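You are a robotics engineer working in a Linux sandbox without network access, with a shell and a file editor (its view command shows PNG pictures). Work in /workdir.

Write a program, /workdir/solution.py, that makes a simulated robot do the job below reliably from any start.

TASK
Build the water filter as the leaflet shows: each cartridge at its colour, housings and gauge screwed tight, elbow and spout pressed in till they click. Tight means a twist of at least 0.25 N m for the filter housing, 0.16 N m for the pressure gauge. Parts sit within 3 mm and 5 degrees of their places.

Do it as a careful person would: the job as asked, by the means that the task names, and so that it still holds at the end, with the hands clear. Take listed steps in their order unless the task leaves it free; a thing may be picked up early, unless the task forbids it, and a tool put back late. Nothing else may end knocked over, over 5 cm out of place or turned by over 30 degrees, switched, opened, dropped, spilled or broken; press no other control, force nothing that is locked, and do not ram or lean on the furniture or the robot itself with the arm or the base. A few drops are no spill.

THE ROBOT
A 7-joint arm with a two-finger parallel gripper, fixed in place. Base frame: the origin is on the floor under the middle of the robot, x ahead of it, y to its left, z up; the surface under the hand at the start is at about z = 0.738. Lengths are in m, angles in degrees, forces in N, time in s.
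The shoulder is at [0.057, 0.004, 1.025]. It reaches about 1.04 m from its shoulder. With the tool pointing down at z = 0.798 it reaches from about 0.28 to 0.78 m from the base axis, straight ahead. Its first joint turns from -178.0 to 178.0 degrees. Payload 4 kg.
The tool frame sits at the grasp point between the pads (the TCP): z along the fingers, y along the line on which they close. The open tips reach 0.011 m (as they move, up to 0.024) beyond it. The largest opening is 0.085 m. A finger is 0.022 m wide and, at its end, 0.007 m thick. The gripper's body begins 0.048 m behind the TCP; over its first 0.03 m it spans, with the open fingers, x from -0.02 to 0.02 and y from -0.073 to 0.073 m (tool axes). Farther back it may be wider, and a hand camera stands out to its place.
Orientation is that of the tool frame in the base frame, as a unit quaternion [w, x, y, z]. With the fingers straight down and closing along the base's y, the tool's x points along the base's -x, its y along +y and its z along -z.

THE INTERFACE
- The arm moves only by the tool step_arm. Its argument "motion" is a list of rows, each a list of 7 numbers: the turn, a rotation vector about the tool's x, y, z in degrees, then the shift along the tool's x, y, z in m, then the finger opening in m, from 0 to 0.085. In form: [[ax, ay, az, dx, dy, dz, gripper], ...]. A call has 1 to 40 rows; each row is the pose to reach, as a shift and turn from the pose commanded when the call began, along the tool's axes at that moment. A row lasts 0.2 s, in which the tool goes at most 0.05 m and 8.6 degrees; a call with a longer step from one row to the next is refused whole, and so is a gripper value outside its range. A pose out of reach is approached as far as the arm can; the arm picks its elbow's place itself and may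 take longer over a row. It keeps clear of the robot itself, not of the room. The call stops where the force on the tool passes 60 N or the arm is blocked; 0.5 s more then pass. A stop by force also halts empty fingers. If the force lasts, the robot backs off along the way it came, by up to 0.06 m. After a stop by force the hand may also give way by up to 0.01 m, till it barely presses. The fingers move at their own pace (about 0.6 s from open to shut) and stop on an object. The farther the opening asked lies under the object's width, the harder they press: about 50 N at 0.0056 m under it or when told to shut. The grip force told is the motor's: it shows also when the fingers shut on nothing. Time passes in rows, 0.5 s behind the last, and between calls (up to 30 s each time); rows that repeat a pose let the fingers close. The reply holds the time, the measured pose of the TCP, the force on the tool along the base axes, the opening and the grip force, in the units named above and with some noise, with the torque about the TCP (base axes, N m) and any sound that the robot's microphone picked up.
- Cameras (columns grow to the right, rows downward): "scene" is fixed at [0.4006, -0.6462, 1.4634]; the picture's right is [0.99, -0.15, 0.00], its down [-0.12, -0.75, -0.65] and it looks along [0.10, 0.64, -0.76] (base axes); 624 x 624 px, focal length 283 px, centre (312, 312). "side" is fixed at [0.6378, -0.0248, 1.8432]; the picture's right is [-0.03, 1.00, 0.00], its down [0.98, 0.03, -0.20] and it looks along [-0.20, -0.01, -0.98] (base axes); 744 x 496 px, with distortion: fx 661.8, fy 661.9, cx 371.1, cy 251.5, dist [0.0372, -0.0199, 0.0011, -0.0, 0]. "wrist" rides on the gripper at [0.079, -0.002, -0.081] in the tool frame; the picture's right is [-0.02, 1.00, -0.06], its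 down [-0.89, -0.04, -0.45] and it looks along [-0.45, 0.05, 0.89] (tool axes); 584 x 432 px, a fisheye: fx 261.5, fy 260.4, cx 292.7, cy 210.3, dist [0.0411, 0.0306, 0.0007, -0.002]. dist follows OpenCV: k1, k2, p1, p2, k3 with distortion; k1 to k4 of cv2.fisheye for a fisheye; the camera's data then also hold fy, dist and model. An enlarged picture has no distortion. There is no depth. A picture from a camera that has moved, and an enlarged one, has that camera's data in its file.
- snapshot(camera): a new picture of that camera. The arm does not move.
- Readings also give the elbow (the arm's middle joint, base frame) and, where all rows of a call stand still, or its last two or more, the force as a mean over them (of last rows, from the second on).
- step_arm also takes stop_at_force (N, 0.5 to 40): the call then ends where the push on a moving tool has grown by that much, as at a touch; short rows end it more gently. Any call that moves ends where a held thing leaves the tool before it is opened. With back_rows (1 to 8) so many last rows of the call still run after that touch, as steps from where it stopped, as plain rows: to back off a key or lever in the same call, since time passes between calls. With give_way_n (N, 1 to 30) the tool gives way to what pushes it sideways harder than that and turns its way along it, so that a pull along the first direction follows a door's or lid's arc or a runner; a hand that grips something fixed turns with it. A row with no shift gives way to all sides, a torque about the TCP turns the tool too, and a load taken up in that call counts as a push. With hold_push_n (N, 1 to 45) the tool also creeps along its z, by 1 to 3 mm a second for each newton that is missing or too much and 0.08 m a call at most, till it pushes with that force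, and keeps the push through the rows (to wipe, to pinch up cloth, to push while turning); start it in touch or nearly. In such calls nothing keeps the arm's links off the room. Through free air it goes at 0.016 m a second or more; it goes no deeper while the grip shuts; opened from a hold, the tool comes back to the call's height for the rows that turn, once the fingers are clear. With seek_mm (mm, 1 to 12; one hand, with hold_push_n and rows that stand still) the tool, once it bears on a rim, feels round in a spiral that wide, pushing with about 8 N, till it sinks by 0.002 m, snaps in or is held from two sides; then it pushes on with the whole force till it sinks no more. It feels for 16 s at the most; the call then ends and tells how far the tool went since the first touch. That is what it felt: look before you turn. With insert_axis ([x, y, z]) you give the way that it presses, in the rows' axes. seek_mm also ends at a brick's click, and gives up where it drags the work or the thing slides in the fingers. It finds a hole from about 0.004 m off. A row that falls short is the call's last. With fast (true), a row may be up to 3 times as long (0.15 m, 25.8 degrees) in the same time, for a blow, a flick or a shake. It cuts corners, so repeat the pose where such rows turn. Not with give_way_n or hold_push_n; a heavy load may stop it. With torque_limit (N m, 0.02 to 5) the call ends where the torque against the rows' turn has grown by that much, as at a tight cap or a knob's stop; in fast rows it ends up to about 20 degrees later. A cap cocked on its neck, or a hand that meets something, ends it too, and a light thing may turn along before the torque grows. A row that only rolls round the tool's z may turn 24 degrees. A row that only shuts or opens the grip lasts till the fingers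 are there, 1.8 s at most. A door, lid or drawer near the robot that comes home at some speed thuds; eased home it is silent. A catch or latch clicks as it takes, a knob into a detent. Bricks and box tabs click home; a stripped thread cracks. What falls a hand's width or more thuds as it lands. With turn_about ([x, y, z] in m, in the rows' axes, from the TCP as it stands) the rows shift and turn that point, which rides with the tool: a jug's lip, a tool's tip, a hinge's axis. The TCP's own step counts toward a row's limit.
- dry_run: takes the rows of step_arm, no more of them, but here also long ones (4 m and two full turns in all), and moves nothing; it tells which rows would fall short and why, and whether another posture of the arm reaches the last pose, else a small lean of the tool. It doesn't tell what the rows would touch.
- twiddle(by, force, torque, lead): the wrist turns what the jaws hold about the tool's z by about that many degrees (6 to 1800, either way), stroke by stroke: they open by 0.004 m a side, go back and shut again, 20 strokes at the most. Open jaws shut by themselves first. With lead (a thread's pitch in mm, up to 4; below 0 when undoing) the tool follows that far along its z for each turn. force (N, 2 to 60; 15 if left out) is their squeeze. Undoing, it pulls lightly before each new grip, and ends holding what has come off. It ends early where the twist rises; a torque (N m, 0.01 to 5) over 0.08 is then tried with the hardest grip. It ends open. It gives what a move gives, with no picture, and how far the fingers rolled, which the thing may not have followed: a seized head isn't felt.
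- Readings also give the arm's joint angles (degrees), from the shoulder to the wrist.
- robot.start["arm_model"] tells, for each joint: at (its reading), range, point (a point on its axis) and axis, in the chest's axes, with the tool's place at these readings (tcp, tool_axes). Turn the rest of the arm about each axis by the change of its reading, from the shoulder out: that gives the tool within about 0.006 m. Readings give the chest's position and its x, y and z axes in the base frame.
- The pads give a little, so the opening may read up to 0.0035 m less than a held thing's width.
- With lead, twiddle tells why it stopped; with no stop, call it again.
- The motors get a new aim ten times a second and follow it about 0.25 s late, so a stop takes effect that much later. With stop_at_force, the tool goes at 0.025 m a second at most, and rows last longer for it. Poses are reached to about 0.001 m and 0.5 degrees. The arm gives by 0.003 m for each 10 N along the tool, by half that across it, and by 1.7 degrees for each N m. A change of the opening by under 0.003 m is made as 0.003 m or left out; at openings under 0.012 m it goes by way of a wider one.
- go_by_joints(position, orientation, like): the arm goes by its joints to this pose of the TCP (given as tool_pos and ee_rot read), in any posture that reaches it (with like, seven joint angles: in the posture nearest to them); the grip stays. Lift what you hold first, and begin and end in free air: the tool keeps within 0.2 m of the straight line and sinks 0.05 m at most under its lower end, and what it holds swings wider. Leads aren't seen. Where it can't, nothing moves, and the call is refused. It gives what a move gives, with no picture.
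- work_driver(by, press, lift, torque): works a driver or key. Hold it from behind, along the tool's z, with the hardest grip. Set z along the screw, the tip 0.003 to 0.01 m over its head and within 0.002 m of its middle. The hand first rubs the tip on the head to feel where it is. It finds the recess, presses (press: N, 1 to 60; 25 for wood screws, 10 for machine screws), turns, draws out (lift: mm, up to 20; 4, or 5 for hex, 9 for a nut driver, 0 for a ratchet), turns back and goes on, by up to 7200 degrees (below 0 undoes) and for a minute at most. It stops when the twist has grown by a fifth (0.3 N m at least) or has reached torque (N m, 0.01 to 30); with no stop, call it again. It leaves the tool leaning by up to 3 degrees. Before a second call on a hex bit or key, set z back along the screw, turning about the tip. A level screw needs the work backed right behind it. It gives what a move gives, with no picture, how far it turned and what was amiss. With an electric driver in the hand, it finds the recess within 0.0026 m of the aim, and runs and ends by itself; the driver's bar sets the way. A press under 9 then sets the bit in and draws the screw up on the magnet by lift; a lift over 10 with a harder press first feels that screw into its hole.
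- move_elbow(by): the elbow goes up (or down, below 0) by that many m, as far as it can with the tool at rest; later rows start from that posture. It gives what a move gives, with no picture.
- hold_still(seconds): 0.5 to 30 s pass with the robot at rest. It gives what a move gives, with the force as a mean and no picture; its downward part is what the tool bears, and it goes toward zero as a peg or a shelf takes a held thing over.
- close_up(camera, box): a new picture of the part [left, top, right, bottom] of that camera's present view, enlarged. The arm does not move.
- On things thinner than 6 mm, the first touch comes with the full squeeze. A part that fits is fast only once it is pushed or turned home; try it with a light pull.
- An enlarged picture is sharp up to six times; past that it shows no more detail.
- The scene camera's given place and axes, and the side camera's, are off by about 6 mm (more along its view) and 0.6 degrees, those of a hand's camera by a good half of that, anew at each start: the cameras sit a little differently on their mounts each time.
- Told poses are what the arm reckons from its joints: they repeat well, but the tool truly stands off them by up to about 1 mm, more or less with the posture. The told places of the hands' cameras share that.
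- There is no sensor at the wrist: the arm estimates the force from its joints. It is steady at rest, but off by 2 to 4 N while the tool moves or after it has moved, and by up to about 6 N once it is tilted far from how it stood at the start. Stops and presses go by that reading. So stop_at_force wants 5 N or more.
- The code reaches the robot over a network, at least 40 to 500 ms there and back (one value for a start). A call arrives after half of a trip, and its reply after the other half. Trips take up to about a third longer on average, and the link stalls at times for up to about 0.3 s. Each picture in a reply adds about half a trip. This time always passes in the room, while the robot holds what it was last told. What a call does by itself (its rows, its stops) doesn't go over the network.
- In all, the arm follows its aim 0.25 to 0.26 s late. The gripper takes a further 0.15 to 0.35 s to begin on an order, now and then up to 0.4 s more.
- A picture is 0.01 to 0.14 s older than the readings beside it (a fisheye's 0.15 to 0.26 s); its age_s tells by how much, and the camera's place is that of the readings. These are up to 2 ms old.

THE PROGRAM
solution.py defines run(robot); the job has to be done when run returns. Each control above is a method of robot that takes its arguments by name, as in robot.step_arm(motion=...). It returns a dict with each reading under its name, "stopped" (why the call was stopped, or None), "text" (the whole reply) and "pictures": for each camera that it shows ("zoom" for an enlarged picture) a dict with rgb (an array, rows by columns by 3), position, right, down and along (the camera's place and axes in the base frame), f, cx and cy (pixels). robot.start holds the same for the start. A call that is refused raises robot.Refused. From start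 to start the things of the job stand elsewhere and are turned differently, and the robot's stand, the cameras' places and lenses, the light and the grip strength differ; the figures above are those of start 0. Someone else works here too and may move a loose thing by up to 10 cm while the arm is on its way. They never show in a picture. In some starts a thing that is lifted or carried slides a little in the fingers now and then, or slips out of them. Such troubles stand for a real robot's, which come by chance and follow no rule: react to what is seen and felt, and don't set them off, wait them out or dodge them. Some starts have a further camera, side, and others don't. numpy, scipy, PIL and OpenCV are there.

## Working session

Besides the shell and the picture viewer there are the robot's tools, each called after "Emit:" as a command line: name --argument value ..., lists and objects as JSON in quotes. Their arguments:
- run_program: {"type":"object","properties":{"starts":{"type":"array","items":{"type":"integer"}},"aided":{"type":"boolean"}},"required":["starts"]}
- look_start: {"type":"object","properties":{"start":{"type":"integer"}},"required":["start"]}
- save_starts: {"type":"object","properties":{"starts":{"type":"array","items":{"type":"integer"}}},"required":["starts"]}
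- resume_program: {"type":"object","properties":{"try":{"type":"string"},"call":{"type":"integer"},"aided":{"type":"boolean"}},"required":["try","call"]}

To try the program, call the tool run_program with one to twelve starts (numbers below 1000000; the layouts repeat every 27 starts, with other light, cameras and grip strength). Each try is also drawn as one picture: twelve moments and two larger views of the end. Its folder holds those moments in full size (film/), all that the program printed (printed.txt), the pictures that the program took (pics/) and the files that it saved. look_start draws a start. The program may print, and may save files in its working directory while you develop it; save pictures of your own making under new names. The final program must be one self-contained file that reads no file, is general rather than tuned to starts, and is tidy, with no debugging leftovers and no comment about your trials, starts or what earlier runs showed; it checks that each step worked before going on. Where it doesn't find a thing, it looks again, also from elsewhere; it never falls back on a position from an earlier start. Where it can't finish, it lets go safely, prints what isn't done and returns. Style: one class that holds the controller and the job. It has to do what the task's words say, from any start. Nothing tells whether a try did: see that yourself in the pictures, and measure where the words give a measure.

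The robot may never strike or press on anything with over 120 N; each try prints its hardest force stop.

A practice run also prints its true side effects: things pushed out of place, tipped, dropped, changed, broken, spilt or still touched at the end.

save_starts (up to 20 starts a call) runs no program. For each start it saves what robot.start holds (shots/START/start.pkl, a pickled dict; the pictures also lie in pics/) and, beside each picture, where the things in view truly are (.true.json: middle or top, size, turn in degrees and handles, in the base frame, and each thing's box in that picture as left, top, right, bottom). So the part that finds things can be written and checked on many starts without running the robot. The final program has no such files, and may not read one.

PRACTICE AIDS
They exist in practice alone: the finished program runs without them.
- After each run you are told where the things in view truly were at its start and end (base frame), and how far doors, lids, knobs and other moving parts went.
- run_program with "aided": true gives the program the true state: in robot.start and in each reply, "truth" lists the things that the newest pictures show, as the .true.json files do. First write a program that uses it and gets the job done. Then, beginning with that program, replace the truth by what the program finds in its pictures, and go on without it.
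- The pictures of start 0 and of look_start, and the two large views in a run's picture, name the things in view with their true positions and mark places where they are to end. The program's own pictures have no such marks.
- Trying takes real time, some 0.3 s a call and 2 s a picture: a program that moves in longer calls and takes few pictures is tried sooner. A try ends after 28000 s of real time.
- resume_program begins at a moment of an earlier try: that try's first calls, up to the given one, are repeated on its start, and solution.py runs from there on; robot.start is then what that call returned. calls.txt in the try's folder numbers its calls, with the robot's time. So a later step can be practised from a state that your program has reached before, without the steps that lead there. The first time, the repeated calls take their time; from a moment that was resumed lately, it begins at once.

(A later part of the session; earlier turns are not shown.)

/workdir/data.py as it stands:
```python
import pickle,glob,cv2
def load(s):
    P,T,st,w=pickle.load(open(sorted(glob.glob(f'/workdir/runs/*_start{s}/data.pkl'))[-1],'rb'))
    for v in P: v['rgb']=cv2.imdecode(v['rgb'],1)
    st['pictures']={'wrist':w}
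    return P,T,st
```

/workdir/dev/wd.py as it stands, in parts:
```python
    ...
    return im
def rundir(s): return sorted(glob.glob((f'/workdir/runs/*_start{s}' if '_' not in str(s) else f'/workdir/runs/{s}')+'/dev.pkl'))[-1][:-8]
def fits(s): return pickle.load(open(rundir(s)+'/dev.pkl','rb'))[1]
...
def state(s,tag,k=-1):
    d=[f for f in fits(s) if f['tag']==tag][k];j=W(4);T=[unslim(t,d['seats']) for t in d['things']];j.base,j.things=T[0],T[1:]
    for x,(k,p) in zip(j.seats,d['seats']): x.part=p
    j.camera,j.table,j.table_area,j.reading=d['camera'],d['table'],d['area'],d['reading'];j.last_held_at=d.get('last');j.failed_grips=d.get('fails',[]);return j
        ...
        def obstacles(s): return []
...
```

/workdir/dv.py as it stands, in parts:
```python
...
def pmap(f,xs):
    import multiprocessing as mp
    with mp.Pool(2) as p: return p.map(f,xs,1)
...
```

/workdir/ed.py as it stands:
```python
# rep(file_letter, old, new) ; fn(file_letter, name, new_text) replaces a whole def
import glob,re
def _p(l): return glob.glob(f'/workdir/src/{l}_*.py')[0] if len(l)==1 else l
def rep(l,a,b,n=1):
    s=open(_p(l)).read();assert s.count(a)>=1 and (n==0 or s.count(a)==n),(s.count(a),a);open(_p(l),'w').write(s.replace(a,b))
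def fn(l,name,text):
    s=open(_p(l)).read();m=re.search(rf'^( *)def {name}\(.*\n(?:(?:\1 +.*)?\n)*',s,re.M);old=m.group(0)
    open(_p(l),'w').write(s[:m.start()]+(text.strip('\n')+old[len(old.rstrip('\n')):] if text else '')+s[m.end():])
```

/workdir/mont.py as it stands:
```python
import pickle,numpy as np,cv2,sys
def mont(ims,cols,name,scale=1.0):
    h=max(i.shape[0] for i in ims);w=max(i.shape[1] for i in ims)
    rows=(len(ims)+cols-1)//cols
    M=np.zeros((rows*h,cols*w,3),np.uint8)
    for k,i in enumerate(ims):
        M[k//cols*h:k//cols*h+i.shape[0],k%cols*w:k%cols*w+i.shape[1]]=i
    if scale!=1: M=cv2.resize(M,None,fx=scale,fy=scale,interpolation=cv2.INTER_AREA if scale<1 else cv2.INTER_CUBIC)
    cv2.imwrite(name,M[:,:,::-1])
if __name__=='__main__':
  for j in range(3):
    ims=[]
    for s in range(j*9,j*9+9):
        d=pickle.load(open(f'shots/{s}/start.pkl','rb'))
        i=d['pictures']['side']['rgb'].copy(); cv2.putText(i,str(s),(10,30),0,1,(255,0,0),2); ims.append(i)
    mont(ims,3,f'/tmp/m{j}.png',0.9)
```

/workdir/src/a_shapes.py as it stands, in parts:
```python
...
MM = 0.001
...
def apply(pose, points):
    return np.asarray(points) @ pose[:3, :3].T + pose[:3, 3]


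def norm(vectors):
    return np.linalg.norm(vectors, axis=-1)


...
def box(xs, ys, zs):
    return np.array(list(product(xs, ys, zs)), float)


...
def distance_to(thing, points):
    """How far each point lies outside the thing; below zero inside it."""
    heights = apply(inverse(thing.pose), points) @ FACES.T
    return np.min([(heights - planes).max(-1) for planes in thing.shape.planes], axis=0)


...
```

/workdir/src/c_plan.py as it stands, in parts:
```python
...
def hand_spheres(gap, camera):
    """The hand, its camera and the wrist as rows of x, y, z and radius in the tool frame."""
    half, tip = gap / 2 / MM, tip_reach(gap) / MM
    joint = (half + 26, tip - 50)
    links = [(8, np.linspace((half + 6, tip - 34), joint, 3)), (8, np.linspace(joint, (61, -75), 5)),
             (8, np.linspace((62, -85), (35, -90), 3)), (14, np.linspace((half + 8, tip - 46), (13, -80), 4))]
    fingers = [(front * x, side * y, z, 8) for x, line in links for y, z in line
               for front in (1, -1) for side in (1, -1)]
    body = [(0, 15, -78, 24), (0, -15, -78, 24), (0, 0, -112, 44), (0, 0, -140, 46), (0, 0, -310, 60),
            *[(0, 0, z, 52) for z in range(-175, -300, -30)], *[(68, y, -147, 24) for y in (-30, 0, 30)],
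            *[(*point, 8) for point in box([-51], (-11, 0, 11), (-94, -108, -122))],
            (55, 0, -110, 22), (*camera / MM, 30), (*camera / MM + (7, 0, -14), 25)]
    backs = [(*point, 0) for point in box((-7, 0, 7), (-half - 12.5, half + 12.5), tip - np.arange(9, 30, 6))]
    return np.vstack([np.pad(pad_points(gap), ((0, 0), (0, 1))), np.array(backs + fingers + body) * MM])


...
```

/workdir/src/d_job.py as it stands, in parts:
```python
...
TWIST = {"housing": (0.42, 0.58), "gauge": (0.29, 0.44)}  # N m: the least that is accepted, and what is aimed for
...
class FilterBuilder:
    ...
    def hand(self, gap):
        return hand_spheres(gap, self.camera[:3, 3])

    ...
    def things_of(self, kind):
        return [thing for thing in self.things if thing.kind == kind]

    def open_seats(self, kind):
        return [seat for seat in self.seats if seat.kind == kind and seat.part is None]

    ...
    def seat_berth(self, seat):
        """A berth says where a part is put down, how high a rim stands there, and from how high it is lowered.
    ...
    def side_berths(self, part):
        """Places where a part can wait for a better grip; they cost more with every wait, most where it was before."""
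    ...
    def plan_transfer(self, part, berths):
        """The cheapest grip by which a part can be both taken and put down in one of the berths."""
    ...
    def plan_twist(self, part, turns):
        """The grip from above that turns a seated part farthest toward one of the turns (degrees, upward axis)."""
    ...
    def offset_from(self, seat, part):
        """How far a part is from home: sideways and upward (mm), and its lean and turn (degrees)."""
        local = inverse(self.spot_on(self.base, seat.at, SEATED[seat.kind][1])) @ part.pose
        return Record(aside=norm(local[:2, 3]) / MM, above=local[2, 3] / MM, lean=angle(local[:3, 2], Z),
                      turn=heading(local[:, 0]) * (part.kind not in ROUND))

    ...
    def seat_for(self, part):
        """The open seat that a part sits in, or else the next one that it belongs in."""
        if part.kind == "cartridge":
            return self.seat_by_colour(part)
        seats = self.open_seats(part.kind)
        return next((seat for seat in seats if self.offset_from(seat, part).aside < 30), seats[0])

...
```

View /workdir/dev/sheet.png

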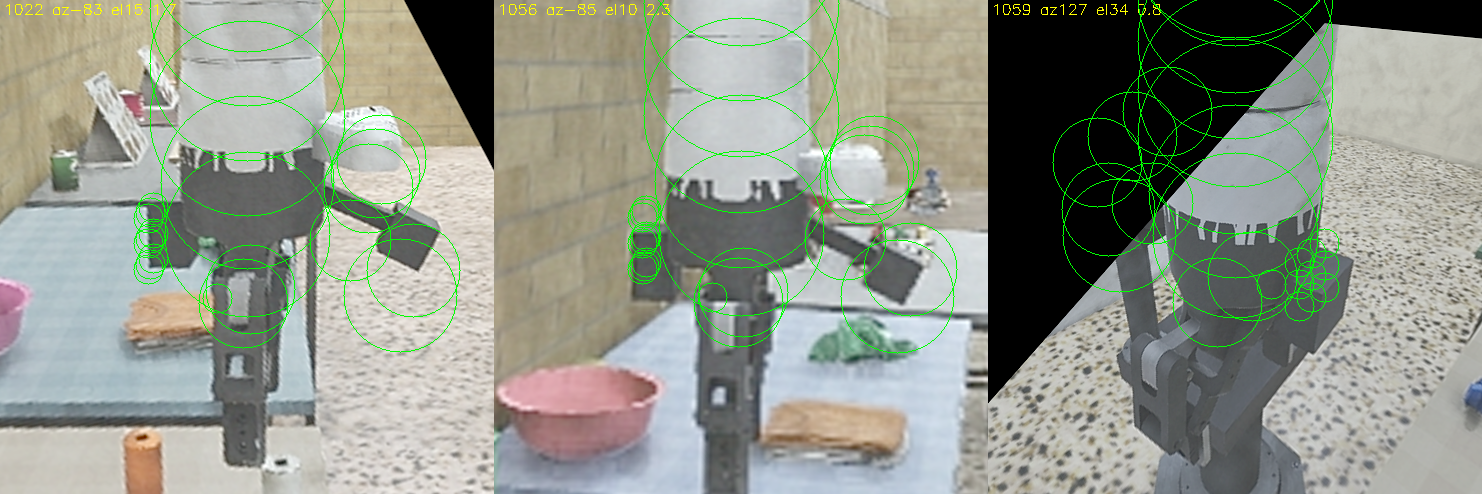

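```bash
cd /workdir && cat > /tmp/e.py <<'EOF'
from ed import *
rep('c','box([-51], (-11, 0, 11), (-94, -108, -122))','box([-52], (-11, 0, 11), (-92, -106, -120))')
EOF
PYTHONPATH=. python /tmp/e.py; cat dev/e25.py; cat dev/tail.py | head -120; ls dev/*.pkl | head -40; cat dv.py | head -30
```

```text
# elbow and spout first; with LAY the spout is laid down, pushed, taken by the arch, then by the shaft
_p=dict(PARTS);PARTS.clear();PARTS.update({k:_p[k] for k in ('elbow','spout','ring','cartridge','housing','gauge')})
DEV.stage=0
_pp=FilterBuilder.plan_put;_go=grips_on;_pt=Dev.plan_transfer
def lay(s): return abs(s.base.pose[0,3]-.533)>.004 or abs(s.base.pose[1,3]-.1457)>.004
def pp(s,part,local,width,berths,limit=np.inf):
    if part.kind=='spout' and lay(s) and DEV.stage<=1: berths=[b for b in berths if b.pose[2,2]<.5]
    return _pp(s,part,local,width,berths,limit)
def grips_on(part,table):
    for g in _go(part,table):
        if part.kind!='spout' or part.pose[2,2]>.5 or DEV.stage not in(2,3,4) or g.family[0] in {2:(),3:(13,),4:range(7,13)}[DEV.stage]: yield g
def pt(s,part,berths):
    DEV.stage+=part.kind=='spout';return _pt(s,part,berths)
Dev.plan_put=pp;Dev.plan_transfer=pt
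_sp=FilterBuilder.sight_pads
def sp(s,v):
    m=s.mount;r=_sp(s,v);log('PADS',r,(inverse(m)@s.mount)[:3,3]*1e3);return r
Dev.sight_pads=sp
_lo=FilterBuilder.lower
def lo(s,berth,tool):
    log('LOWER tool',tool[:3,3]*1e3,'depth',round((berth.rim+MM-(tool@s.held.pose)[2,3])*1e3,1));r=_lo(s,berth,tool);log('LOWERED',r,(s.tool-tool)[:3,3]*1e3);return r
Dev.lower=lo


# ---- dev logging
import pickle,time,traceback
LOG=open('log.txt','w');OV=[];FITS=[];DEV=Record(truth=[],job=None,n=0)
np.set_printoptions(precision=1,suppress=True,linewidth=200,floatmode='fixed')
def log(*a): print(f"{DEV.job.reading['time_s']:6.1f}" if DEV.job else '',*a,file=LOG,flush=True)
class Spy:
    def __init__(s,r): s._r=r;s.start=r.start;s.Refused=r.Refused
    def __getattr__(s,n):
        def f(**k):
            try: r=getattr(s._r,n)(**k)
            except s.Refused as e: log('   REFUSED',n,e,k.get('like') and np.array(k['like']));raise
            if r.get('truth') and n in('snapshot','close_up'): DEV.truth=r['truth']
            if n in('snapshot','close_up'): DEV.n+=1;DEV.raw=next(iter(r['pictures'].values()))
            elif n!='hold_still' or r.get('heard'):
                m=k.get('motion');o={a:b for a,b in k.items() if a not in('motion','position','orientation','like')}
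                print(f"{r['time_s']:6.1f}     .{n[:4]}",(np.array(m[-1])*[1,1,1,1e3,1e3,1e3,1e3]) if m else np.array(r['joint angles']).astype(int),o or '','p',np.array(r['tool_pos'])*1e3,'F',np.array(r['force']),'Tz',r['torque'][2],'g',round(r['finger_gap']*1e3,1),'HEARD '+str(r['heard']) if r.get('heard') else '',('STOP '+r['stopped'][:60]) if r['stopped'] else '','SHORT' if 'out of reach' in r['text'] else '',file=LOG,flush=True)
            return r
        return f
_mv=make_view
def make_view(p,tool,gap,*a):
    v=_mv(p,tool,gap,*a);v.raw=p;v.n=DEV.n;v.tool=tool;v.gap=gap;v.truth=DEV.truth;return v
def terr(t):
    c=[x for x in DEV.truth if t.kind in x['name']]
    if not c: return ''
    x=min(c,key=lambda x:norm(middle_of(t)-x['centre']));m=middle_of(t) if t.kind!='base' else apply(t.pose,Z*.0298*t.scale)
    return f"err {(m-x['centre'])*1e3} tilt {angle(t.pose[:3,2],Z):.1f}/{x['tilt']}"+(f" yaw {heading(t.pose[:,0]):.1f}/{x['yaw']}" if t.kind not in ROUND else '')
def overlay(view,t,others,text,crop=260):
    P=project(view,apply(t.pose,t.shape.skin)).clip(0,view.free.shape[::-1]);c=(P.min(0)+P.max(0))/2;h=max(np.ptp(P,axis=0).max()*.62,20);o=c-h;k=crop/(2*h)
    im=cv2.warpAffine(cv2.GaussianBlur(view.raw['rgb'],(0,0),max(.3,.35/k)),np.array([[k,0,-o[0]*k],[0,k,-o[1]*k]]),(crop,crop),flags=cv2.INTER_CUBIC)
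    m=match_edges(view,t,.0015,others)
    if m:
        for p,off,s in zip(project(view,apply(t.pose,m.points)),m.offset,m.strength):
            cv2.circle(im,tuple(((p-o)*k*8).astype(int).tolist()),6,(0,255,0) if s*np.exp(-.5*(off/max(.6,.0005/m.size))**2)>.4 else (255,0,255),-1,cv2.LINE_AA,3)
    for w,col in((3,(0,0,0)),(1,(255,255,0))): cv2.putText(im,f'{len(OV)} {text}',(3,14),0,.45,col,w)
    OV.append(cv2.imencode('.jpg',im)[1]);return len(OV)-1
def slim(t): return (t.kind,t.pose.copy(),t.scale)
def rec(tag,views,before,after,others):
    sc=fit(views,after,(1,1,1,1,1,1),(),others).score;d=inverse(before.pose)@after.pose
    i=[overlay(v,after,others,f'{tag} {sc:.2f}') for v in views][0]
    FITS.append(dict(i=i,tag=tag,views=[(v.n,v.pose,v.tool,v.gap) for v in views],before=slim(before),after=slim(after),others=[slim(o) for o in others],seats=[(s.kind,s.part) for s in DEV.job.seats],truth=DEV.truth))
    log(f'  #{i} {tag} {after.kind} sc {sc:.2f} moved',(middle_of(after)-middle_of(before))*1e3,rotation_vector(d),terr(after))
class Dev(FilterBuilder):
    def picture(s,*a,**k):
        s.lastview=super().picture(*a,**k);return s.lastview
    def glance(s,thing,*a,**k):
        b=changed(thing);ok=super().glance(thing,*a,**k);rec('refit' if ok.seen else 'FAILED' if ok.in_view else 'HIDDEN',[s.lastview],b,thing,s.obstacles(but=thing)+([s.load()] if s.held else []));return ok
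    def measure_load(s,*a,**k):
        b=s.held.pose;r=super().measure_load(*a,**k);rec('load',[s.lastview],changed(s.held,pose=s.tool@b),s.load(),[]);return r
    def look_round(s,*a,**k):
        s.lastviews=super().look_round(*a,**k);return s.lastviews
    def examine(s,part):
        b=changed(part);s.lastviews=None;tag='NOTFOUND'
        try: super().examine(part);tag='exam'
        finally: s.lastviews and rec(tag,s.lastviews,b,part,s.obstacles(but=part))
    def calibrate(s,v,*a):
        super().calibrate(v,*a);log('calibrate',len(v),f'{s.base.score:.2f} s {s.base.scale:.3f}',s.mount[:3,3]*1e3,rotation_vector(s.mount)*10,terr(s.base))
    def take_stock(s,views,*a,**k):
        s.dump('prestock');FITS[-1].update(views=[(v.n,v.pose,v.tool,v.gap) for v in views],truth=[x for v in views for x in v.truth])
        t=time.process_time();super().take_stock(views,*a,**k);log('stock',f'{time.process_time()-t:.0f}s',' '.join(f'{t.kind[:4]}:{t.hint:.2f}/{t.score:.2f}@{(middle_of(t)*1e3).astype(int)}t{angle(t.pose[:3,2],Z):.0f}' for t in s.things));s.dump('stock')
    def plan_transfer(s,part,berths):
        t=time.process_time();g=super().plan_transfer(part,berths);log(' plan',part.kind,len(berths),f'{g.cost:.1f}',(g.family,round(angle(g.local[:3,2],-Z))) if g.cost<np.inf else '',f'{time.process_time()-t:.1f}s');return g
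    def plan_push(s,part):
        s.dump('push');t=time.process_time();g=super().plan_push(part);log(' PUSH',part.kind,f'{g.cost:.1f}',(g.shift*1e3,g.start[:3,2],g.joints.astype(int)) if g.cost<np.inf else '',f'{time.process_time()-t:.1f}s');return g
    def plan_twist(s,part,turns):
        s.dump('twist');t=time.process_time();g=super().plan_twist(part,turns);log(' twist',part.kind,np.array(turns),f'{g.turn:.0f} cost {g.cost:.1f}',g.family,g.joints.astype(int),f'{time.process_time()-t:.1f}s');return g
    def dump(s,tag): FITS.append(dict(tag=tag,t=s.reading['time_s'],things=[slim(t) for t in s.obstacles()],seats=[(x.kind,x.part) for x in s.seats],camera=s.camera,table=s.table,area=s.table_area,last=s.last_held_at,fails=list(s.failed_grips),reading={k:v for k,v in s.reading.items() if k not in('pictures','truth')}))
    def confirm(s,part,seat):
        try: super().confirm(part,seat)
        finally: log('CONFIRM',part.kind,seat.at,{k:round(float(v),1) for k,v in vars(s.offset_from(seat,part)).items()},seat.part is not None)
    def attempt(s,action,*a):
        def f():
            try: action(*a)
            except (RuntimeError,s.robot.Refused):
                log('SETBACK',traceback.format_exc().splitlines()[-1],'<',' '.join(l.split()[-1] for l in traceback.format_exc().splitlines() if l.startswith('  File')));s.dump('setback')
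                DEV.setbacks=getattr(DEV,'setbacks',0)+1
                if DEV.setbacks>MAXSET: raise SystemError('enough')
                raise
        return super().attempt(f)
    def odd_guesses(s,kind,*a):
        t=time.process_time();g=super().odd_guesses(kind,*a);log(' ODD',kind,a[-2]*1e3,round(a[-1],2),f'{time.process_time()-t:.0f}s');return g
    def seat_for(s,part):
        if part.kind=='cartridge' and part.colour is not getattr(DEV,'col',None): DEV.col=part.colour;log(' colour',part.colour*10,[x.colour*10 for x in s.open_seats('cartridge')])
        return super().seat_for(part)
    def mount_next(s,kind):
        if kind==STOP: raise SystemError('stop')
        log('== next',kind);s.dump('next');super().mount_next(kind)
def run(robot):
    j=DEV.job=Dev(Spy(robot))
    j.seats=[x for i,x in enumerate(j.seats) if i not in SKIP]
    try: j.build()
    except SystemError as e: print(e)
    except Exception: log(traceback.format_exc());print(traceback.format_exc()[-600:])
    finally: pickle.dump((OV,FITS),open('dev.pkl','wb'));log('end cpu',round(time.process_time()))
dev/cal1.pkl
dev/cal10.pkl
dev/cal13.pkl
dev/cal15.pkl
dev/cal16.pkl
dev/cal17.pkl
dev/cal18.pkl
dev/cal2.pkl
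dev/cal20.pkl
dev/cal22.pkl
dev/cal23.pkl
dev/cal24.pkl
dev/cal3.pkl
dev/cal4.pkl
dev/cal5.pkl
dev/cal7.pkl
dev/cal8.pkl
dev/cal9.pkl
dev/world1.pkl
dev/world10.pkl
dev/world13.pkl
dev/world15.pkl
dev/world16.pkl
dev/world17.pkl
dev/world18.pkl
dev/world2.pkl
dev/world20.pkl
dev/world22.pkl
dev/world23.pkl
dev/world24.pkl
dev/world3.pkl
dev/world4.pkl
dev/world5.pkl
dev/world7.pkl
dev/world8.pkl
dev/world9.pkl
# offline helpers
import sys,time,pickle,glob;sys.path.insert(0,'/workdir')
for f in sorted(glob.glob('/workdir/src/[abc]_*.py')): exec(compile(open(f).read(),f,'exec'))
from data import load
from mont import mont
np.set_printoptions(precision=4,suppress=True,linewidth=170)
cv2.setNumThreads(1)
NEW=[4,5,7,9,10,15,16,18,20,22,23,24];OLD=[1,2,3,8,13,17]
def V(v,mount=np.eye(4)):
    T=shift(v['p']);T[:3,:3]=v['R'];w=make_view(v,T,v['gap'],mount);w.raw=v;w.tool=T;return w
def draw(view,things,k=1,crop=None,mask=False,others=()):
    im=view.raw['rgb'].copy()
    if mask: im[view.free<.5]=im[view.free<.5]//2+np.uint8([60,0,0])
    o=np.zeros(2)
    if crop is not None:
        c=project(view,middle_of(things[0]));h=1.25*things[0].shape.radius/pixel_size(view,middle_of(things[0]));o=c-h;k=crop/(2*h)
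        im=cv2.warpAffine(im,np.array([[k,0,-o[0]*k],[0,k,-o[1]*k]]),(crop,crop),flags=cv2.INTER_CUBIC)
    elif k!=1: im=cv2.warpAffine(im,np.array([[k,0,0],[0,k,0.]]),(int(im.shape[1]*k),int(im.shape[0]*k)),flags=cv2.INTER_CUBIC)
    for t in things:
        m=match_edges(view,t,.0015,others)
        if m is None: continue
        for p,off,s in zip(project(view,apply(t.pose,m.points)),m.offset,m.strength):
            good=s*np.exp(-.5*(off/max(.6,.0005/m.size))**2)>.4
            cv2.circle(im,tuple(((p-o)*k*8).astype(int).tolist()),8,(0,255,0) if good else (255,0,255),-1,cv2.LINE_AA,3)
    return im
def label(im,s): cv2.putText(im,str(s),(4,16),0,.5,(0,0,0),3);cv2.putText(im,str(s),(4,16),0,.5,(255,255,0),1);return im
def pmap(f,xs):
    import multiprocessing as mp
    with mp.Pool(2) as p: return p.map(f,xs,1)
def cal(s):
```

```bash
cd /workdir && ls -d runs/*/dev.pkl | sed 's/runs\///;s/\/dev.pkl//' | tr '\n' ' '; nproc; cat > dev/hand_reg.py <<'EOF'
exec(open('/workdir/dev/wd.py').read())
NEWH=hand_spheres
def OLDH(gap,cam):
    S=NEWH(gap,cam);keep=np.ones(len(S),bool);keep[-1]=False;keep[-12:-3]=False;return S[keep]
def one(run):
    global hand_spheres
    out=[]
    F=fits(run)
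    N=[f for f in F if f['tag']=='next']
    seen=set()
    for k,f in enumerate(N):
        j=state(run,'next',k);kind=j.next_kind
        if kind in seen or kind is None: continue
        seen.add(kind)
        for p in j.things_of(kind)[:3 if kind!='ring' else 1]:
            seat=j.open_seats(kind)[0];res=[]
            B=[j.seat_berth(seat),*j.side_berths(p)]
            for H in (OLDH,NEWH):
                hand_spheres=H;g=j.plan_transfer(p,B);res.append((round(g.cost,1),getattr(g,'family',None)))
            if abs(res[0][0]-res[1][0])>.25 or res[0][1]!=res[1][1]: out.append((kind,res))
    T=[f for f in F if f['tag']=='twist']
    for k,f in enumerate(T):
        j=state(run,'twist',k);kind=j.next_kind
        P=[p for p in j.things_of(kind) if any(j.offset_from(s,p).aside<10 for s in j.open_seats(kind))]
        if not P: continue
        p=P[0];seat=j.seat_for(p);off=j.offset_from(seat,p).turn;res=[]
        for H in (OLDH,NEWH):
            hand_spheres=H
            try: g=j.plan_twist(p,[-220] if kind in TWIST else [-off, 360*np.sign(off)-off] if kind=='elbow' else [-off]);res.append((round(g.cost,1),round(g.turn)))
            except RuntimeError: res.append((99,0))
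        if abs(res[0][0]-res[1][0])>.25: out.append(('twist '+kind,res))
    print(run,len(N),len(T),out,flush=True)
if __name__=='__main__':
    pmap(one,sys.argv[1:])
EOF

```

```text
019_start24 019_start4 019_start5 021_start13 021_start24 021_start9 022_start13 022_start3 022_start4 023_start11 023_start12 023_start14 023_start19 023_start21 023_start25 023_start4 023_start6 024_start27 024_start34 024_start42 024_start43 024_start44 024_start47 024_start49 025_start55 025_start56 025_start59 025_start60 025_start62 025_start64 025_start65 025_start68 026_start31 026_start36 026_start39 026_start45 026_start46 026_start48 026_start49 026_start50 027_start28 027_start29 027_start35 027_start37 027_start48 027_start51 027_start52 027_start53 028_start54 028_start60 028_start63 028_start66 028_start67 029_start55 029_start56 029_start57 029_start58 029_start61 029_start67 033_start1015 035_start1015 035_start28 035_start43 035_start46 035_start50 035_start60 036_start1015 036_start43 036_start47 036_start50 036_start54 036_start60 039_start1042 039_start1043 039_start43 039_start48 039_start60 039_start68 044_start1066 048_start1014 048_start1056 048_start1065 048_start1073 049_start1073 050_start1014 050_start1056 050_start1065 050_start1073 053_start1032 053_start1043 053_start1056 053_start1073 053_start1076 053_start1079 2
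```

```bash
cd /workdir && time timeout 560 ./py dev/hand_reg.py 053_start1073 053_start1043 053_start1032 053_start1056 053_start1076 053_start1079 026_start31 026_start36 026_start39 026_start45 026_start46 026_start48 026_start49 026_start50 027_start28 027_start29 027_start35 027_start37 027_start51 027_start52 027_start53 024_start27 024_start34 024_start42 024_start43 024_start44 024_start47 2>&1 | sed 's/np.float64//g' | cut -c1-600
```

```text
053_start1073 4 2 []
053_start1043 2 4 []
053_start1032 2 4 []
053_start1056 2 4 []
053_start1076 3 3 []
053_start1079 2 4 []
026_start36 12 7 []
026_start31 16 7 []
026_start45 15 7 []
026_start39 12 8 []
026_start46 12 8 []
026_start48 15 9 [('housing', [((2.1), (3, 180)), ((2.2), (4, 180))])]
026_start49 13 8 []
026_start50 15 7 []
027_start28 12 8 [('housing', [((2.0), (3, 180)), ((2.3), (5, 180))])]
027_start29 13 8 []
027_start35 12 7 []
027_start37 13 8 []
027_start51 12 7 []
027_start52 13 7 [('housing', [((2.8), (5, 180)), ((3.2), (5, 180))]), ('housing', [((3.1), (5, 180)), ((3.3), (5, 0))])]
027_start53 12 8 []
024_start27 14 6 [('housing', [((2.6), (5, 180)), ((3.4), (5, 180))])]
024_start34 13 7 []
024_start42 12 7 []
real	9m20.016s
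user	0m0.344s
sys	0m0.065s
```

```bash
cd /workdir && grep -v '^\s*[0-9.]*\s*\.go_b' runs/053_start1073/log.txt | awk '$1>120 && $1<260' | cut -c1-190 | head -70
```

```text
 126.4 calibrate 16 0.71 s 1.022 [ 1.8 -1.3 -6.2] [-2.8  3.1 -2.4] err [ 2.4 -0.4 -4.5] tilt 0.0/0 yaw -116.1/-116.0
 126.4 PADS True [ 0.3  2.0 -2.2]
 126.4 calibrate 16 0.64 s 1.025 [ 2.1  1.1 -8.5] [-0.5  2.9 -2.5] err [ 2.1 -0.4 -2.8] tilt 0.1/0 yaw -116.1/-116.0
 130.4     .step [0.0 0.0 0.0 0.0 0.0 0.0 0.0]  p [424.4 188.3 945.5] F [-0.8  0.5 -0.9] Tz 0.09 g 0.0   
 136.0     .step [-0.0  0.0 -0.0 -0.0  0.0 59.0  0.0] {'stop_at_force': 8} p [501.3 161.5 800.9] F [ 0.0 -0.6  2.4] Tz 0.12 g 0.0  STOP stopped in row 11: the force on the tool changed by as
 136.9     .step [-0.1  0.1 -0.2 -0.4 -0.1 -3.0  0.0]  p [500.8 161.7 804.3] F [0.3 0.6 0.6] Tz 0.0 g 0.0   
 138.9     .step [-0.0 -0.0 -0.0 -0.0  0.0  8.0  0.0] {'stop_at_force': 8} p [500.7 161.7 800.8] F [ 0.5 -0.3  0.9] Tz 0.08 g 0.0  STOP stopped in row 7: the force on the tool changed by as 
 139.8     .step [ 0.1  0.1  0.2 -0.0  0.4 -3.0  0.0]  p [501.1 161.7 804.4] F [ 1.1 -0.5 -0.3] Tz 0.13 g 0.0   
 141.1     .step [ -0.0  -0.0   0.0   0.0  -0.0 -39.0   0.0]  p [500.8 161.1 843.0] F [ 1.3 -0.6  0.7] Tz 0.03 g 0.0   
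 142.7     .step [ 0.0  0.0  0.0  0.0  0.0  0.0 85.0]  p [500.9 161.1 843.0] F [ 1.3 -0.9  1.1] Tz 0.02 g 85.3   
 142.7 TOUCH minus vision 2.18 minus truth -0.66 ([0.742, 0.803], [0.326, 0.153, 0.06]) 1.0251 0.7417897622339991
 142.7 calibrate 16 0.59 s 1.021 [ 2.1  1.0 -8.5] [-1.0  2.8 -2.3] err [ 2.0 -0.3 -1.5] tilt 0.1/0 yaw -116.1/-116.0
 142.7 stock 51s leaf:0.59/0.65@[870  91 873]t0 bloc:0.59/0.52@[ 647 -246  754]t0 hous:0.59/0.64@[702 -43 768]t90 hous:0.53/0.64@[563 -91 768]t90 hous:0.47/0.59@[424 -79 768]t90 cart:0.91/0.
 142.7 == next elbow
 180.9   #0 exam elbow sc 0.84 moved [-1.5  0.4 -1.0] [ 0.4  1.3 -0.1] err [-0.6 -1.9 -2.7] tilt 90.3/90 yaw 153.4/153.0
 180.9  plan elbow 45 4.5 ((12, 0), 75) 1.4s
 184.4     .step [ 0.0  0.0  0.0  0.0  0.0  0.0 31.9]  p [ 449.9 -319.9  905.8] F [-0.3  0.8  0.0] Tz 0.07 g 31.6   
 188.7   #2 refit elbow sc 0.86 moved [-0.5 -0.7  0.1] [-0.0 -0.2 -0.0] err [-1.0 -2.6 -2.7] tilt 90.3/90 yaw 153.1/153.0
 189.6     .step [ 0.1  0.0  0.2 -0.8 -0.1  5.1 31.9]  p [ 515.9 -304.4  806.2] F [0.8 0.7 0.7] Tz 0.05 g 31.6   
 192.8     .step [-0.0 -0.0 -0.0  0.0  0.0 40.0 31.9] {'stop_at_force': 8} p [ 511.0 -313.7  767.8] F [ 1.9  0.9 -0.2] Tz -0.01 g 31.6   
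 194.0     .step [0.0 0.0 0.0 0.0 0.0 0.0 0.0]  p [ 511.3 -313.9  768.5] F [1.2 0.7 2.0] Tz 0.0 g 18.1   
 195.6     .step [  0.1   0.2  -0.0  -9.2   0.1 -34.7   0.0]  p [ 511.3 -314.1  803.9] F [ 0.0  0.1 -0.1] Tz -0.05 g 18.1   
 196.7   #3 load elbow sc 0.87 moved [-0.0  0.2  0.2] [-0.6 -0.7 -0.3] err [ 0.1 -2.1 -1.7] tilt 89.6/90 yaw 152.4/153.0
 202.1    REFUSED go_by_joints it found no way there; nothing moved [-11.9  36.0  -0.0  92.3  71.3 -29.0  -1.6]
 215.3   #4 refit base sc 0.58 moved [-0.7  0.8  0.0] [-0.0 -0.0  0.5] err [ 1.3  0.5 -1.5] tilt 0.1/0 yaw -115.6/-116.0
 216.8   #5 load elbow sc 0.76 moved [ 0.1 -0.1  0.3] [ 0.5 -0.3 -0.0] err [ 0.7 -0.5  0.6] tilt 0.4/0 yaw -176.1/-177.0
 217.7     .step [ 0.4  0.6 -0.3 -0.2 -1.9  1.0  0.0]  p [546.0 266.0 843.0] F [-0.9  0.6 -0.3] Tz 0.3 g 18.1   
 217.7 LOWER tool [545.9 266.1 811.5] depth 3.9
 219.8     .step [ -0.0  -0.0   0.0 -32.3  -0.6   8.6   0.0] {'stop_at_force': 8} p [546.2 267.0 819.1] F [-2.2  0.3  2.0] Tz 0.04 g 18.1  STOP stopped in row 7: the force on the tool change
 220.6     .step [ 0.0  0.4  0.1  2.7  1.3 -1.5  0.0]  p [547.2 265.8 822.4] F [-2.1  0.1  0.0] Tz 0.01 g 18.1   
 222.0     .step [ -0.0  -0.0   0.0 -12.2  -0.2   3.2   0.0] {'stop_at_force': 8} p [547.6 267.0 819.1] F [-0.9  0.2  1.0] Tz 0.19 g 18.1  STOP stopped in row 4: the force on the tool change
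 222.8     .step [ 0.3  0.6 -0.2  3.0 -1.0 -0.5  0.0]  p [546.4 266.1 821.4] F [0.0 0.6 0.7] Tz 0.24 g 18.1   
 224.0     .step [ -0.1  -0.7   0.2 -11.2  -0.1   4.2   0.0] {'stop_at_force': 8} p [546.3 266.7 820.5] F [-0.7 -0.4  1.6] Tz 0.21 g 18.1  STOP stopped in row 3: the force on the tool change
 224.8     .step [-0.2 -0.2  0.1  3.1 -1.2 -0.2  0.0]  p [545.1 266.5 823.6] F [-1.3 -0.3  0.3] Tz 0.04 g 18.1   
 226.1     .step [ -0.0   0.0  -0.0 -13.5  -0.2   3.6   0.0] {'stop_at_force': 8} p [545.2 267.1 820.4] F [-1.5 -0.6  1.3] Tz 0.2 g 18.1  STOP stopped in row 3: the force on the tool changed
 227.0     .step [-0.0 -0.3  0.3  2.7 -0.7 -1.8  0.0]  p [544.3 266.0 822.8] F [-0.8 -0.1  1.6] Tz 0.24 g 18.1   
 228.3     .step [ -0.0  -0.0  -0.0 -13.4  -0.2   3.6   0.0] {'stop_at_force': 8} p [544.8 266.4 819.6] F [-1.5  0.3  2.2] Tz 0.13 g 18.1  STOP stopped in row 3: the force on the tool change
 229.1     .step [-0.2  0.1 -0.3  2.5  0.5 -2.3  0.0]  p [545.4 264.2 822.7] F [-1.9  0.7  0.6] Tz 0.06 g 18.1   
 230.8     .step [ -0.0   0.0   0.0 -12.7  -0.2   3.4   0.0] {'stop_at_force': 8} p [545.6 265.6 819.1] F [-1.9  1.1  4.5] Tz 0.03 g 18.1  STOP stopped in row 5: the force on the tool change
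 231.5     .step [ 0.2  0.5  0.3  2.7  1.1 -1.5  0.0]  p [546.0 264.9 821.6] F [-1.4  1.4  3.1] Tz 0.09 g 18.1   
 232.8     .step [ -0.0  -0.0  -0.0 -12.2  -0.2   3.2   0.0] {'stop_at_force': 8} p [545.8 264.3 820.5] F [-1.9  0.4  3.7] Tz 0.12 g 18.1  STOP stopped in row 3: the force on the tool change
 233.6     .step [ 0.4 -0.0 -0.2  3.4  2.9  1.2  0.0]  p [549.0 264.7 822.7] F [-1.7 -0.3  0.1] Tz 0.1 g 18.1   
 235.0     .step [ -0.4  -0.7   0.2 -12.4  -0.5   4.6   0.0] {'stop_at_force': 8} p [549.1 265.9 819.1] F [-0.6 -0.8  1.0] Tz 0.25 g 18.1  STOP stopped in row 4: the force on the tool change
 235.8     .step [-0.2  0.9  0.1  3.4 -0.7  0.8  0.0]  p [548.1 267.2 821.8] F [-0.6 -0.9  0.0] Tz 0.2 g 18.1   
 237.2     .step [ -0.3  -0.9  -0.2 -11.8   0.2   3.4   0.0] {'stop_at_force': 8} p [548.2 268.1 819.4] F [-1.8  1.1  1.6] Tz 0.07 g 18.1  STOP stopped in row 4: the force on the tool change
 238.0     .step [ 0.1  0.3 -0.1  3.1 -0.8 -0.3  0.0]  p [547.3 268.0 822.1] F [-0.1 -1.0  0.1] Tz 0.25 g 18.1   
 239.4     .step [ -0.0   0.0   0.0 -12.5  -0.2   3.3   0.0] {'stop_at_force': 8} p [547.7 268.5 820.1] F [-2.4  0.9  4.1] Tz 0.01 g 18.1  STOP stopped in row 4: the force on the tool change
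 240.2     .step [ 0.4 -0.2  0.1  3.1 -1.8 -0.3  0.0]  p [546.1 268.0 821.8] F [-1.1  0.2  0.3] Tz 0.01 g 18.1   
 241.7     .step [ -0.3  -0.7  -0.3 -11.7  -0.5   4.1   0.0] {'stop_at_force': 8} p [545.6 269.2 818.2] F [-0.3  1.6  4.0] Tz 0.26 g 18.1  STOP stopped in row 5: the force on the tool change
 242.5     .step [-0.2  0.5  0.1  2.8 -1.2 -1.3  0.0]  p [544.8 267.9 820.6] F [-1.4 -0.6  0.2] Tz 0.06 g 18.1   
 244.0     .step [  0.0   0.0  -0.0 -11.3  -0.2   3.0   0.0] {'stop_at_force': 8} p [544.5 269.2 819.2] F [-2.4  2.2  4.3] Tz 0.16 g 18.1  STOP stopped in row 4: the force on the tool change
 244.8     .step [ 0.1  0.0  0.0  2.5 -1.1 -2.4  0.0]  p [543.0 266.1 820.8] F [-0.5  0.2  0.7] Tz 0.32 g 18.1   
 246.1     .step [  0.3  -0.6   0.1 -10.6  -0.1   4.3   0.0] {'stop_at_force': 8} p [543.3 267.7 819.6] F [1.4 0.5 2.0] Tz 0.6 g 18.1  STOP stopped in row 4: the force on the tool changed by
 246.9     .step [ 0.1 -0.1 -0.1  2.5 -0.3 -2.3  0.0]  p [543.6 265.1 822.0] F [-1.4 -1.3  0.3] Tz 0.19 g 18.1   
 248.1     .step [ -0.0   0.0   0.0 -12.7  -0.2   3.4   0.0] {'stop_at_force': 8} p [542.9 265.4 820.1] F [-0.8  1.5  1.0] Tz 0.22 g 18.1  STOP stopped in row 3: the force on the tool change
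 248.9     .step [-0.4 -0.2 -0.1  2.7  0.5 -1.5  0.0]  p [543.6 264.1 822.4] F [-1.0  0.1 -1.8] Tz 0.14 g 18.1   
 250.2     .step [  0.0   0.0   0.0 -13.1  -0.2   3.5   0.0] {'stop_at_force': 8} p [543.3 264.6 820.1] F [-0.7  0.3  1.8] Tz 0.43 g 18.1  STOP stopped in row 3: the force on the tool change
 250.9     .step [ 0.1 -0.0 -0.3  2.6  1.2 -1.7  0.0]  p [544.2 263.3 822.8] F [-0.1 -0.7  0.0] Tz 0.41 g 18.1   
 252.4     .step [  0.0   0.0  -0.0 -13.1  -0.2   3.5   0.0] {'stop_at_force': 8} p [544.8 264.5 821.1] F [-0.4  1.0  3.3] Tz 0.34 g 18.1  STOP stopped in row 4: the force on the tool change
 253.2     .step [ 0.4  0.7  0.7  2.5  1.3 -2.0  0.0]  p [545.1 263.1 821.1] F [-0.8  1.8  2.4] Tz 0.27 g 18.1   
 254.4     .step [ -0.3  -0.1  -0.4 -11.2   0.6   3.0   0.0] {'stop_at_force': 8} p [545.9 262.4 821.2] F [-1.6 -0.5  1.3] Tz 0.03 g 18.1  STOP stopped in row 3: the force on the tool change
 255.2     .step [ 0.0  0.0 -0.4  3.2  1.4  0.4  0.0]  p [546.5 263.4 823.7] F [-0.4  0.3  1.3] Tz 0.29 g 18.1   
 256.5     .step [  0.0   0.0   0.0 -14.2  -0.3   3.8   0.0] {'stop_at_force': 8} p [546.6 263.9 821.4] F [-0.8 -0.5  2.7] Tz 0.21 g 18.1  STOP stopped in row 3: the force on the tool change
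 257.3     .step [ 0.1 -0.2  0.5  3.1  1.9  0.1  0.0]  p [549.2 263.7 823.4] F [-1.2  0.2  0.5] Tz 0.11 g 18.1   
 258.7     .step [ -0.7  -0.3  -0.2 -13.2  -1.0   4.4   0.0] {'stop_at_force': 8} p [549.8 265.0 820.6] F [-1.0 -0.4  1.4] Tz 0.25 g 18.1  STOP stopped in row 4: the force on the tool change
 259.8     .step [-0.0  0.2  0.2  3.2 -4.0 -0.0  0.0]  p [545.0 265.5 822.7] F [-0.2  0.4  0.9] Tz 0.23 g 18.1   
```

```bash
cd /workdir && grep -n "box(\[-52\]" src/c_plan.py; grep -n "LOWER\|SETBACK\|== next\| plan \|stock\|CONFIRM\|PUSH" runs/053_start1073/log.txt | cut -c1-420; grep '\.go_b' runs/053_start1073/log.txt | awk '$1>196 && $1<216' | cut -c1-150
```

```text
172:            *[(*point, 8) for point in box([-52], (-11, 0, 11), (-92, -106, -120))],
17:  55.1 stock 57s leaf:0.58/0.64@[870  91 866]t0 bloc:0.59/0.52@[ 646 -245  746]t0 hous:0.52/0.70@[562 -92 761]t90 hous:0.59/0.60@[701 -43 762]t90 hous:0.45/0.61@[423 -79 762]t90 cart:0.92/0.71@[628 471 785]t0 cart:0.79/0.76@[380 409 785]t0 cart:0.67/0.81@[401 498 785]t0 ring:0.61/0.48@[682 369 752]t1 ring:0.62/0.47@[600 397 752]t1 ring:0.63/0.45@[519 426 751]t1 rest:0.60/0.00@[600 397 742]t0 elbo:0.79/0.66@[ 523 -
35: 142.7 stock 51s leaf:0.59/0.65@[870  91 873]t0 bloc:0.59/0.52@[ 647 -246  754]t0 hous:0.59/0.64@[702 -43 768]t90 hous:0.53/0.64@[563 -91 768]t90 hous:0.47/0.59@[424 -79 768]t90 cart:0.91/0.74@[628 472 792]t0 cart:0.77/0.77@[381 410 792]t0 cart:0.66/0.82@[401 498 792]t0 ring:0.69/0.47@[601 398 759]t1 ring:0.64/0.48@[682 370 759]t1 ring:0.62/0.47@[519 426 759]t1 rest:0.60/0.00@[601 398 749]t0 elbo:0.80/0.67@[ 523 -
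36: 142.7 == next elbow
40: 180.9  plan elbow 45 4.5 ((12, 0), 75) 1.4s
59: 217.7 LOWER tool [545.9 266.1 811.5] depth 3.9
144: 310.5 LOWERED False [-0.3 -0.5 31.0]
156: 344.1 LOWER tool [547.1 265.6 811.2] depth 3.7
241: 434.8 LOWERED False [-0.4 -0.7 31.5]
246: 452.8 SETBACK RuntimeError: the elbow doesn't go in < f mount_next mount_next put
251: 465.4 LOWER tool [ 630.2 -252.1  785.3] depth 3.7
336: 556.1 LOWERED False [-1.7 -0.1 30.3]
346: 591.1 LOWER tool [ 630.1 -251.9  785.4] depth 3.6
433: 684.7 LOWERED False [-1.5  0.2 29.5]
439: 707.9 SETBACK RuntimeError: the elbow doesn't go in < f put
459: 773.0 stock 63s rest:0.60/0.00@[601 398 749]t0 leaf:0.59/0.68@[870  94 879]t0 bloc:0.72/0.65@[ 656 -255  753]t0 hous:0.60/0.61@[702 -42 769]t91 hous:0.57/0.61@[563 -92 769]t90 hous:0.57/0.55@[424 -80 768]t90 cart:0.91/0.71@[629 472 792]t0 cart:0.80/0.76@[380 410 792]t0 cart:0.66/0.82@[401 498 792]t0 ring:0.69/0.48@[601 398 759]t2 ring:0.64/0.48@[683 370 758]t1 ring:0.62/0.48@[519 427 758]t1 elbo:0.85/0.48@[691  
460: 773.0 == next elbow
464: 810.7  plan elbow 45 5.0 ((13, 0), 90) 1.3s
491: 881.2 LOWER tool [531.1 285.2 805.8] depth 4.8
502: 894.2 LOWERED True [-0.6 -1.4  3.1]
558: 995.8 CONFIRM elbow (-128, -45.2) {'aside': 1.0, 'above': 0.1, 'lean': 0.3, 'turn': -0.0} True
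559: 995.8 == next spout
564:1004.9 SETBACK RuntimeError: the spout isn't where it was seen < f mount_next mount_next examine examine
579:1075.5 stock 85s rest:0.60/0.00@[601 398 749]t0 leaf:0.59/0.71@[870  93 879]t0 bloc:0.72/0.66@[ 656 -256  753]t0 hous:0.59/0.65@[563 -92 768]t90 hous:0.60/0.62@[702 -43 770]t91 hous:0.57/0.61@[424 -79 767]t90 cart:0.69/0.87@[401 499 791]t0 cart:0.80/0.78@[381 410 791]t0 cart:0.91/0.65@[628 472 792]t0 ring:0.62/0.50@[519 426 758]t2 ring:0.64/0.48@[683 369 758]t1 ring:0.69/0.44@[601 398 758]t2 spou:0.47/0.44@[551 1
580:1075.5 == next spout
584:1114.1  plan spout 18 4.5 ((3, 180), 45) 0.6s
592:1134.2 SETBACK RuntimeError: the fingers met something on their way to the spout < f mount_next mount_next take reach_for
 199.6     .go_b [-26  39   0  78  17  63  82]  p [ 511.8 -315.4  904.4] F [ 1.7  1.0 -1.1] Tz -0.1 g 18.1   
 202.1     .go_b [-21  38   1  83  34  30  54]  p [ 666.3 -338.2  942.0] F [-0.6 -0.1 -1.5] Tz 0.07 g 18.1   
 204.0     .go_b [-17  37   1  86  43   8  37]  p [ 761.1 -273.0  984.5] F [-2.7 -0.2  1.4] Tz 0.18 g 18.1   
 208.4     .go_b [-13  36  -2  92  71 -28  -1]  p [ 810.4  -12.0 1041.4] F [-3.4 -0.6  2.9] Tz 0.27 g 18.1   
 212.0     .go_b [ -4  34   0  99 100 -78 -47]  p [ 548.0  265.8 1073.2] F [-2.2 -0.2  0.0] Tz 0.02 g 18.1   
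 214.2     .go_b [ -5  61  -1 101  94 -74 -17]  p [548.4 265.5 842.8] F [-0.2 -0.2 -0.6] Tz 0.43 g 18.1   
```

```bash
cd /workdir; cat > dev/stop_chk.py <<'EOF'
exec(open('/workdir/dev/wd.py').read())
np.set_printoptions(precision=1,suppress=True,linewidth=200)
run='053_start1073'
F=fits(run);j=state(run,'next',0)
L=[f for f in F if f['tag']=='load']
for f in L:
    n,pose,tool,gap=f['views'][0]
    print(f['i'],n,'tool',tool[:3,3]*1e3,'x',tool[:3,0]*100,'z',tool[:3,2]*100)
def chk(i,pos):
    f=[f for f in L if f['i']==i][0];tool=f['views'][0][2].copy();tool[:3,3]=np.array(pos)*MM
    S=j.hand(.018);P=apply(tool,S[:,:3]);O=[t for t in j.obstacles() if t.kind!='elbow']
    low=P[:,2]-S[:,3]-j.table;k=np.argsort(low)[:3]
    print(pos,'table',[(S[a]*1e3,round(low[a]*1e3,1)) for a in k])
    for t in O:
        d=distance_to(t,P)-S[:,3];a=d.argmin()
        if d[a]<.03: print('   ',t.kind,round(d[a]*1e3,1),S[a]*1e3,'at',P[a]*1e3)
chk(5,[546.2,267,819.5]);chk(5,[545.9,266.1,811.5])
i=[f['i'] for f in L if norm(f['views'][0][2][:2,3]-(.63,-.252))<.02][0]
chk(i,[630.2,-252.1,795]);chk(i,[630.2,-252.1,785.3])
print(j.table)
EOF
./py dev/stop_chk.py; awk '$1>465 && $1<500 && /stop_at/' runs/053_start1073/log.txt | sed 's/.* p \[/[/' | cut -c1-60 | head -14
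```

```text
3 20 tool [ 511.2 -313.9  803.4] x [ 43.6  86.2 -26. ] z [-11.9 -23.1 -96.6]
5 22 tool [548.3 265.5 843.1] x [ 1.  26.4 96.4] z [  8.4  96.1 -26.4]
7 27 tool [548.3 266.6 842.7] x [ 0.2 25.7 96.6] z [  8.5  96.3 -25.6]
8 31 tool [ 630.5 -251.5  815.8] x [24.   9.3 96.6] z [ 91.4  31.3 -25.7]
9 38 tool [ 630.7 -251.6  815.9] x [24.6  8.3 96.6] z [ 91.2  31.7 -26. ]
13 64 tool [682.6  78.4 804.7] x [98.5 17.3  0.2] z [   0.2   -0.4 -100. ]
16 73 tool [531.7 285.2 838.6] x [  0.4  -0.2 100. ] z [99.6 -8.9 -0.4]
[546.2, 267, 819.5] table [(array([-52., -11., -92.,   8.]), np.float64(44.4)), (array([-52.,   0., -92.,   8.]), np.float64(44.6)), (array([-52.,  11., -92.,   8.]), np.float64(44.7))]
    base -2.2 [ -52.   11. -106.    8.] at [547.7 150.5 797.5]
[545.9, 266.1, 811.5] table [(array([-52., -11., -92.,   8.]), np.float64(36.4)), (array([-52.,   0., -92.,   8.]), np.float64(36.6)), (array([-52.,  11., -92.,   8.]), np.float64(36.7))]
    base -8.0 [ -52.   11. -120.    8.] at [546.2 136.1 793.2]
[630.2, -252.1, 795] table [(array([-52., -11., -92.,   8.]), np.float64(19.2)), (array([-52.,   0., -92.,   8.]), np.float64(19.3)), (array([-52.,  11., -92.,   8.]), np.float64(19.4))]
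    block -6.8 [-52. -11. -92.   8.] at [ 530.  -275.3  768.3]
[630.2, -252.1, 785.3] table [(array([-52., -11., -92.,   8.]), np.float64(9.5)), (array([-52.,   0., -92.,   8.]), np.float64(9.6)), (array([-52.,  11., -92.,   8.]), np.float64(9.7))]
    block -8.0 [-52. -11. -92.   8.] at [ 530.  -275.3  758.6]
0.7410897671598706
[ 630.8 -252.0  798.6] F [-3.7  0.8  3.2] Tz -0.03 g 18.1  S
[ 631.2 -252.3  798.7] F [-3.7  0.7  1.9] Tz -0.06 g 18.1  S
[ 631.7 -250.4  799.9] F [-6.3 -0.8  4.6] Tz 0.03 g 18.1  ST
[ 629.7 -251.4  799.2] F [-4.0 -0.3  3.1] Tz 0.01 g 18.1  ST
[ 627.9 -252.2  798.9] F [-4.0 -0.5  3.0] Tz -0.04 g 18.1  S
[ 630.1 -255.8  802.3] F [-3.6 -0.3  4.8] Tz -0.1 g 18.1  ST
[ 631.3 -252.2  799.3] F [-4.0  0.5  3.6] Tz -0.08 g 18.1  S
[ 632.9 -252.2  799.0] F [-3.2  0.6  3.2] Tz -0.09 g 18.1  S
[ 632.4 -251.4  799.0] F [-4.2  0.6  3.3] Tz -0.01 g 18.1  S
[ 631.2 -249.1  799.2] F [-4.5 -1.0  1.8] Tz 0.08 g 18.1  ST
[ 630.3 -250.0  799.0] F [-4.3  0.0  3.8] Tz 0.06 g 18.1  ST
[ 628.7 -249.0  799.4] F [-3.6  2.0  1.6] Tz -0.29 g 18.1  S
[ 627.3 -250.3  798.6] F [-3.4  2.0  0.9] Tz -0.38 g 18.1  S
[ 627.4 -252.9  799.4] F [-3.9  0.3  2.9] Tz -0.06 g 18.1  S
```

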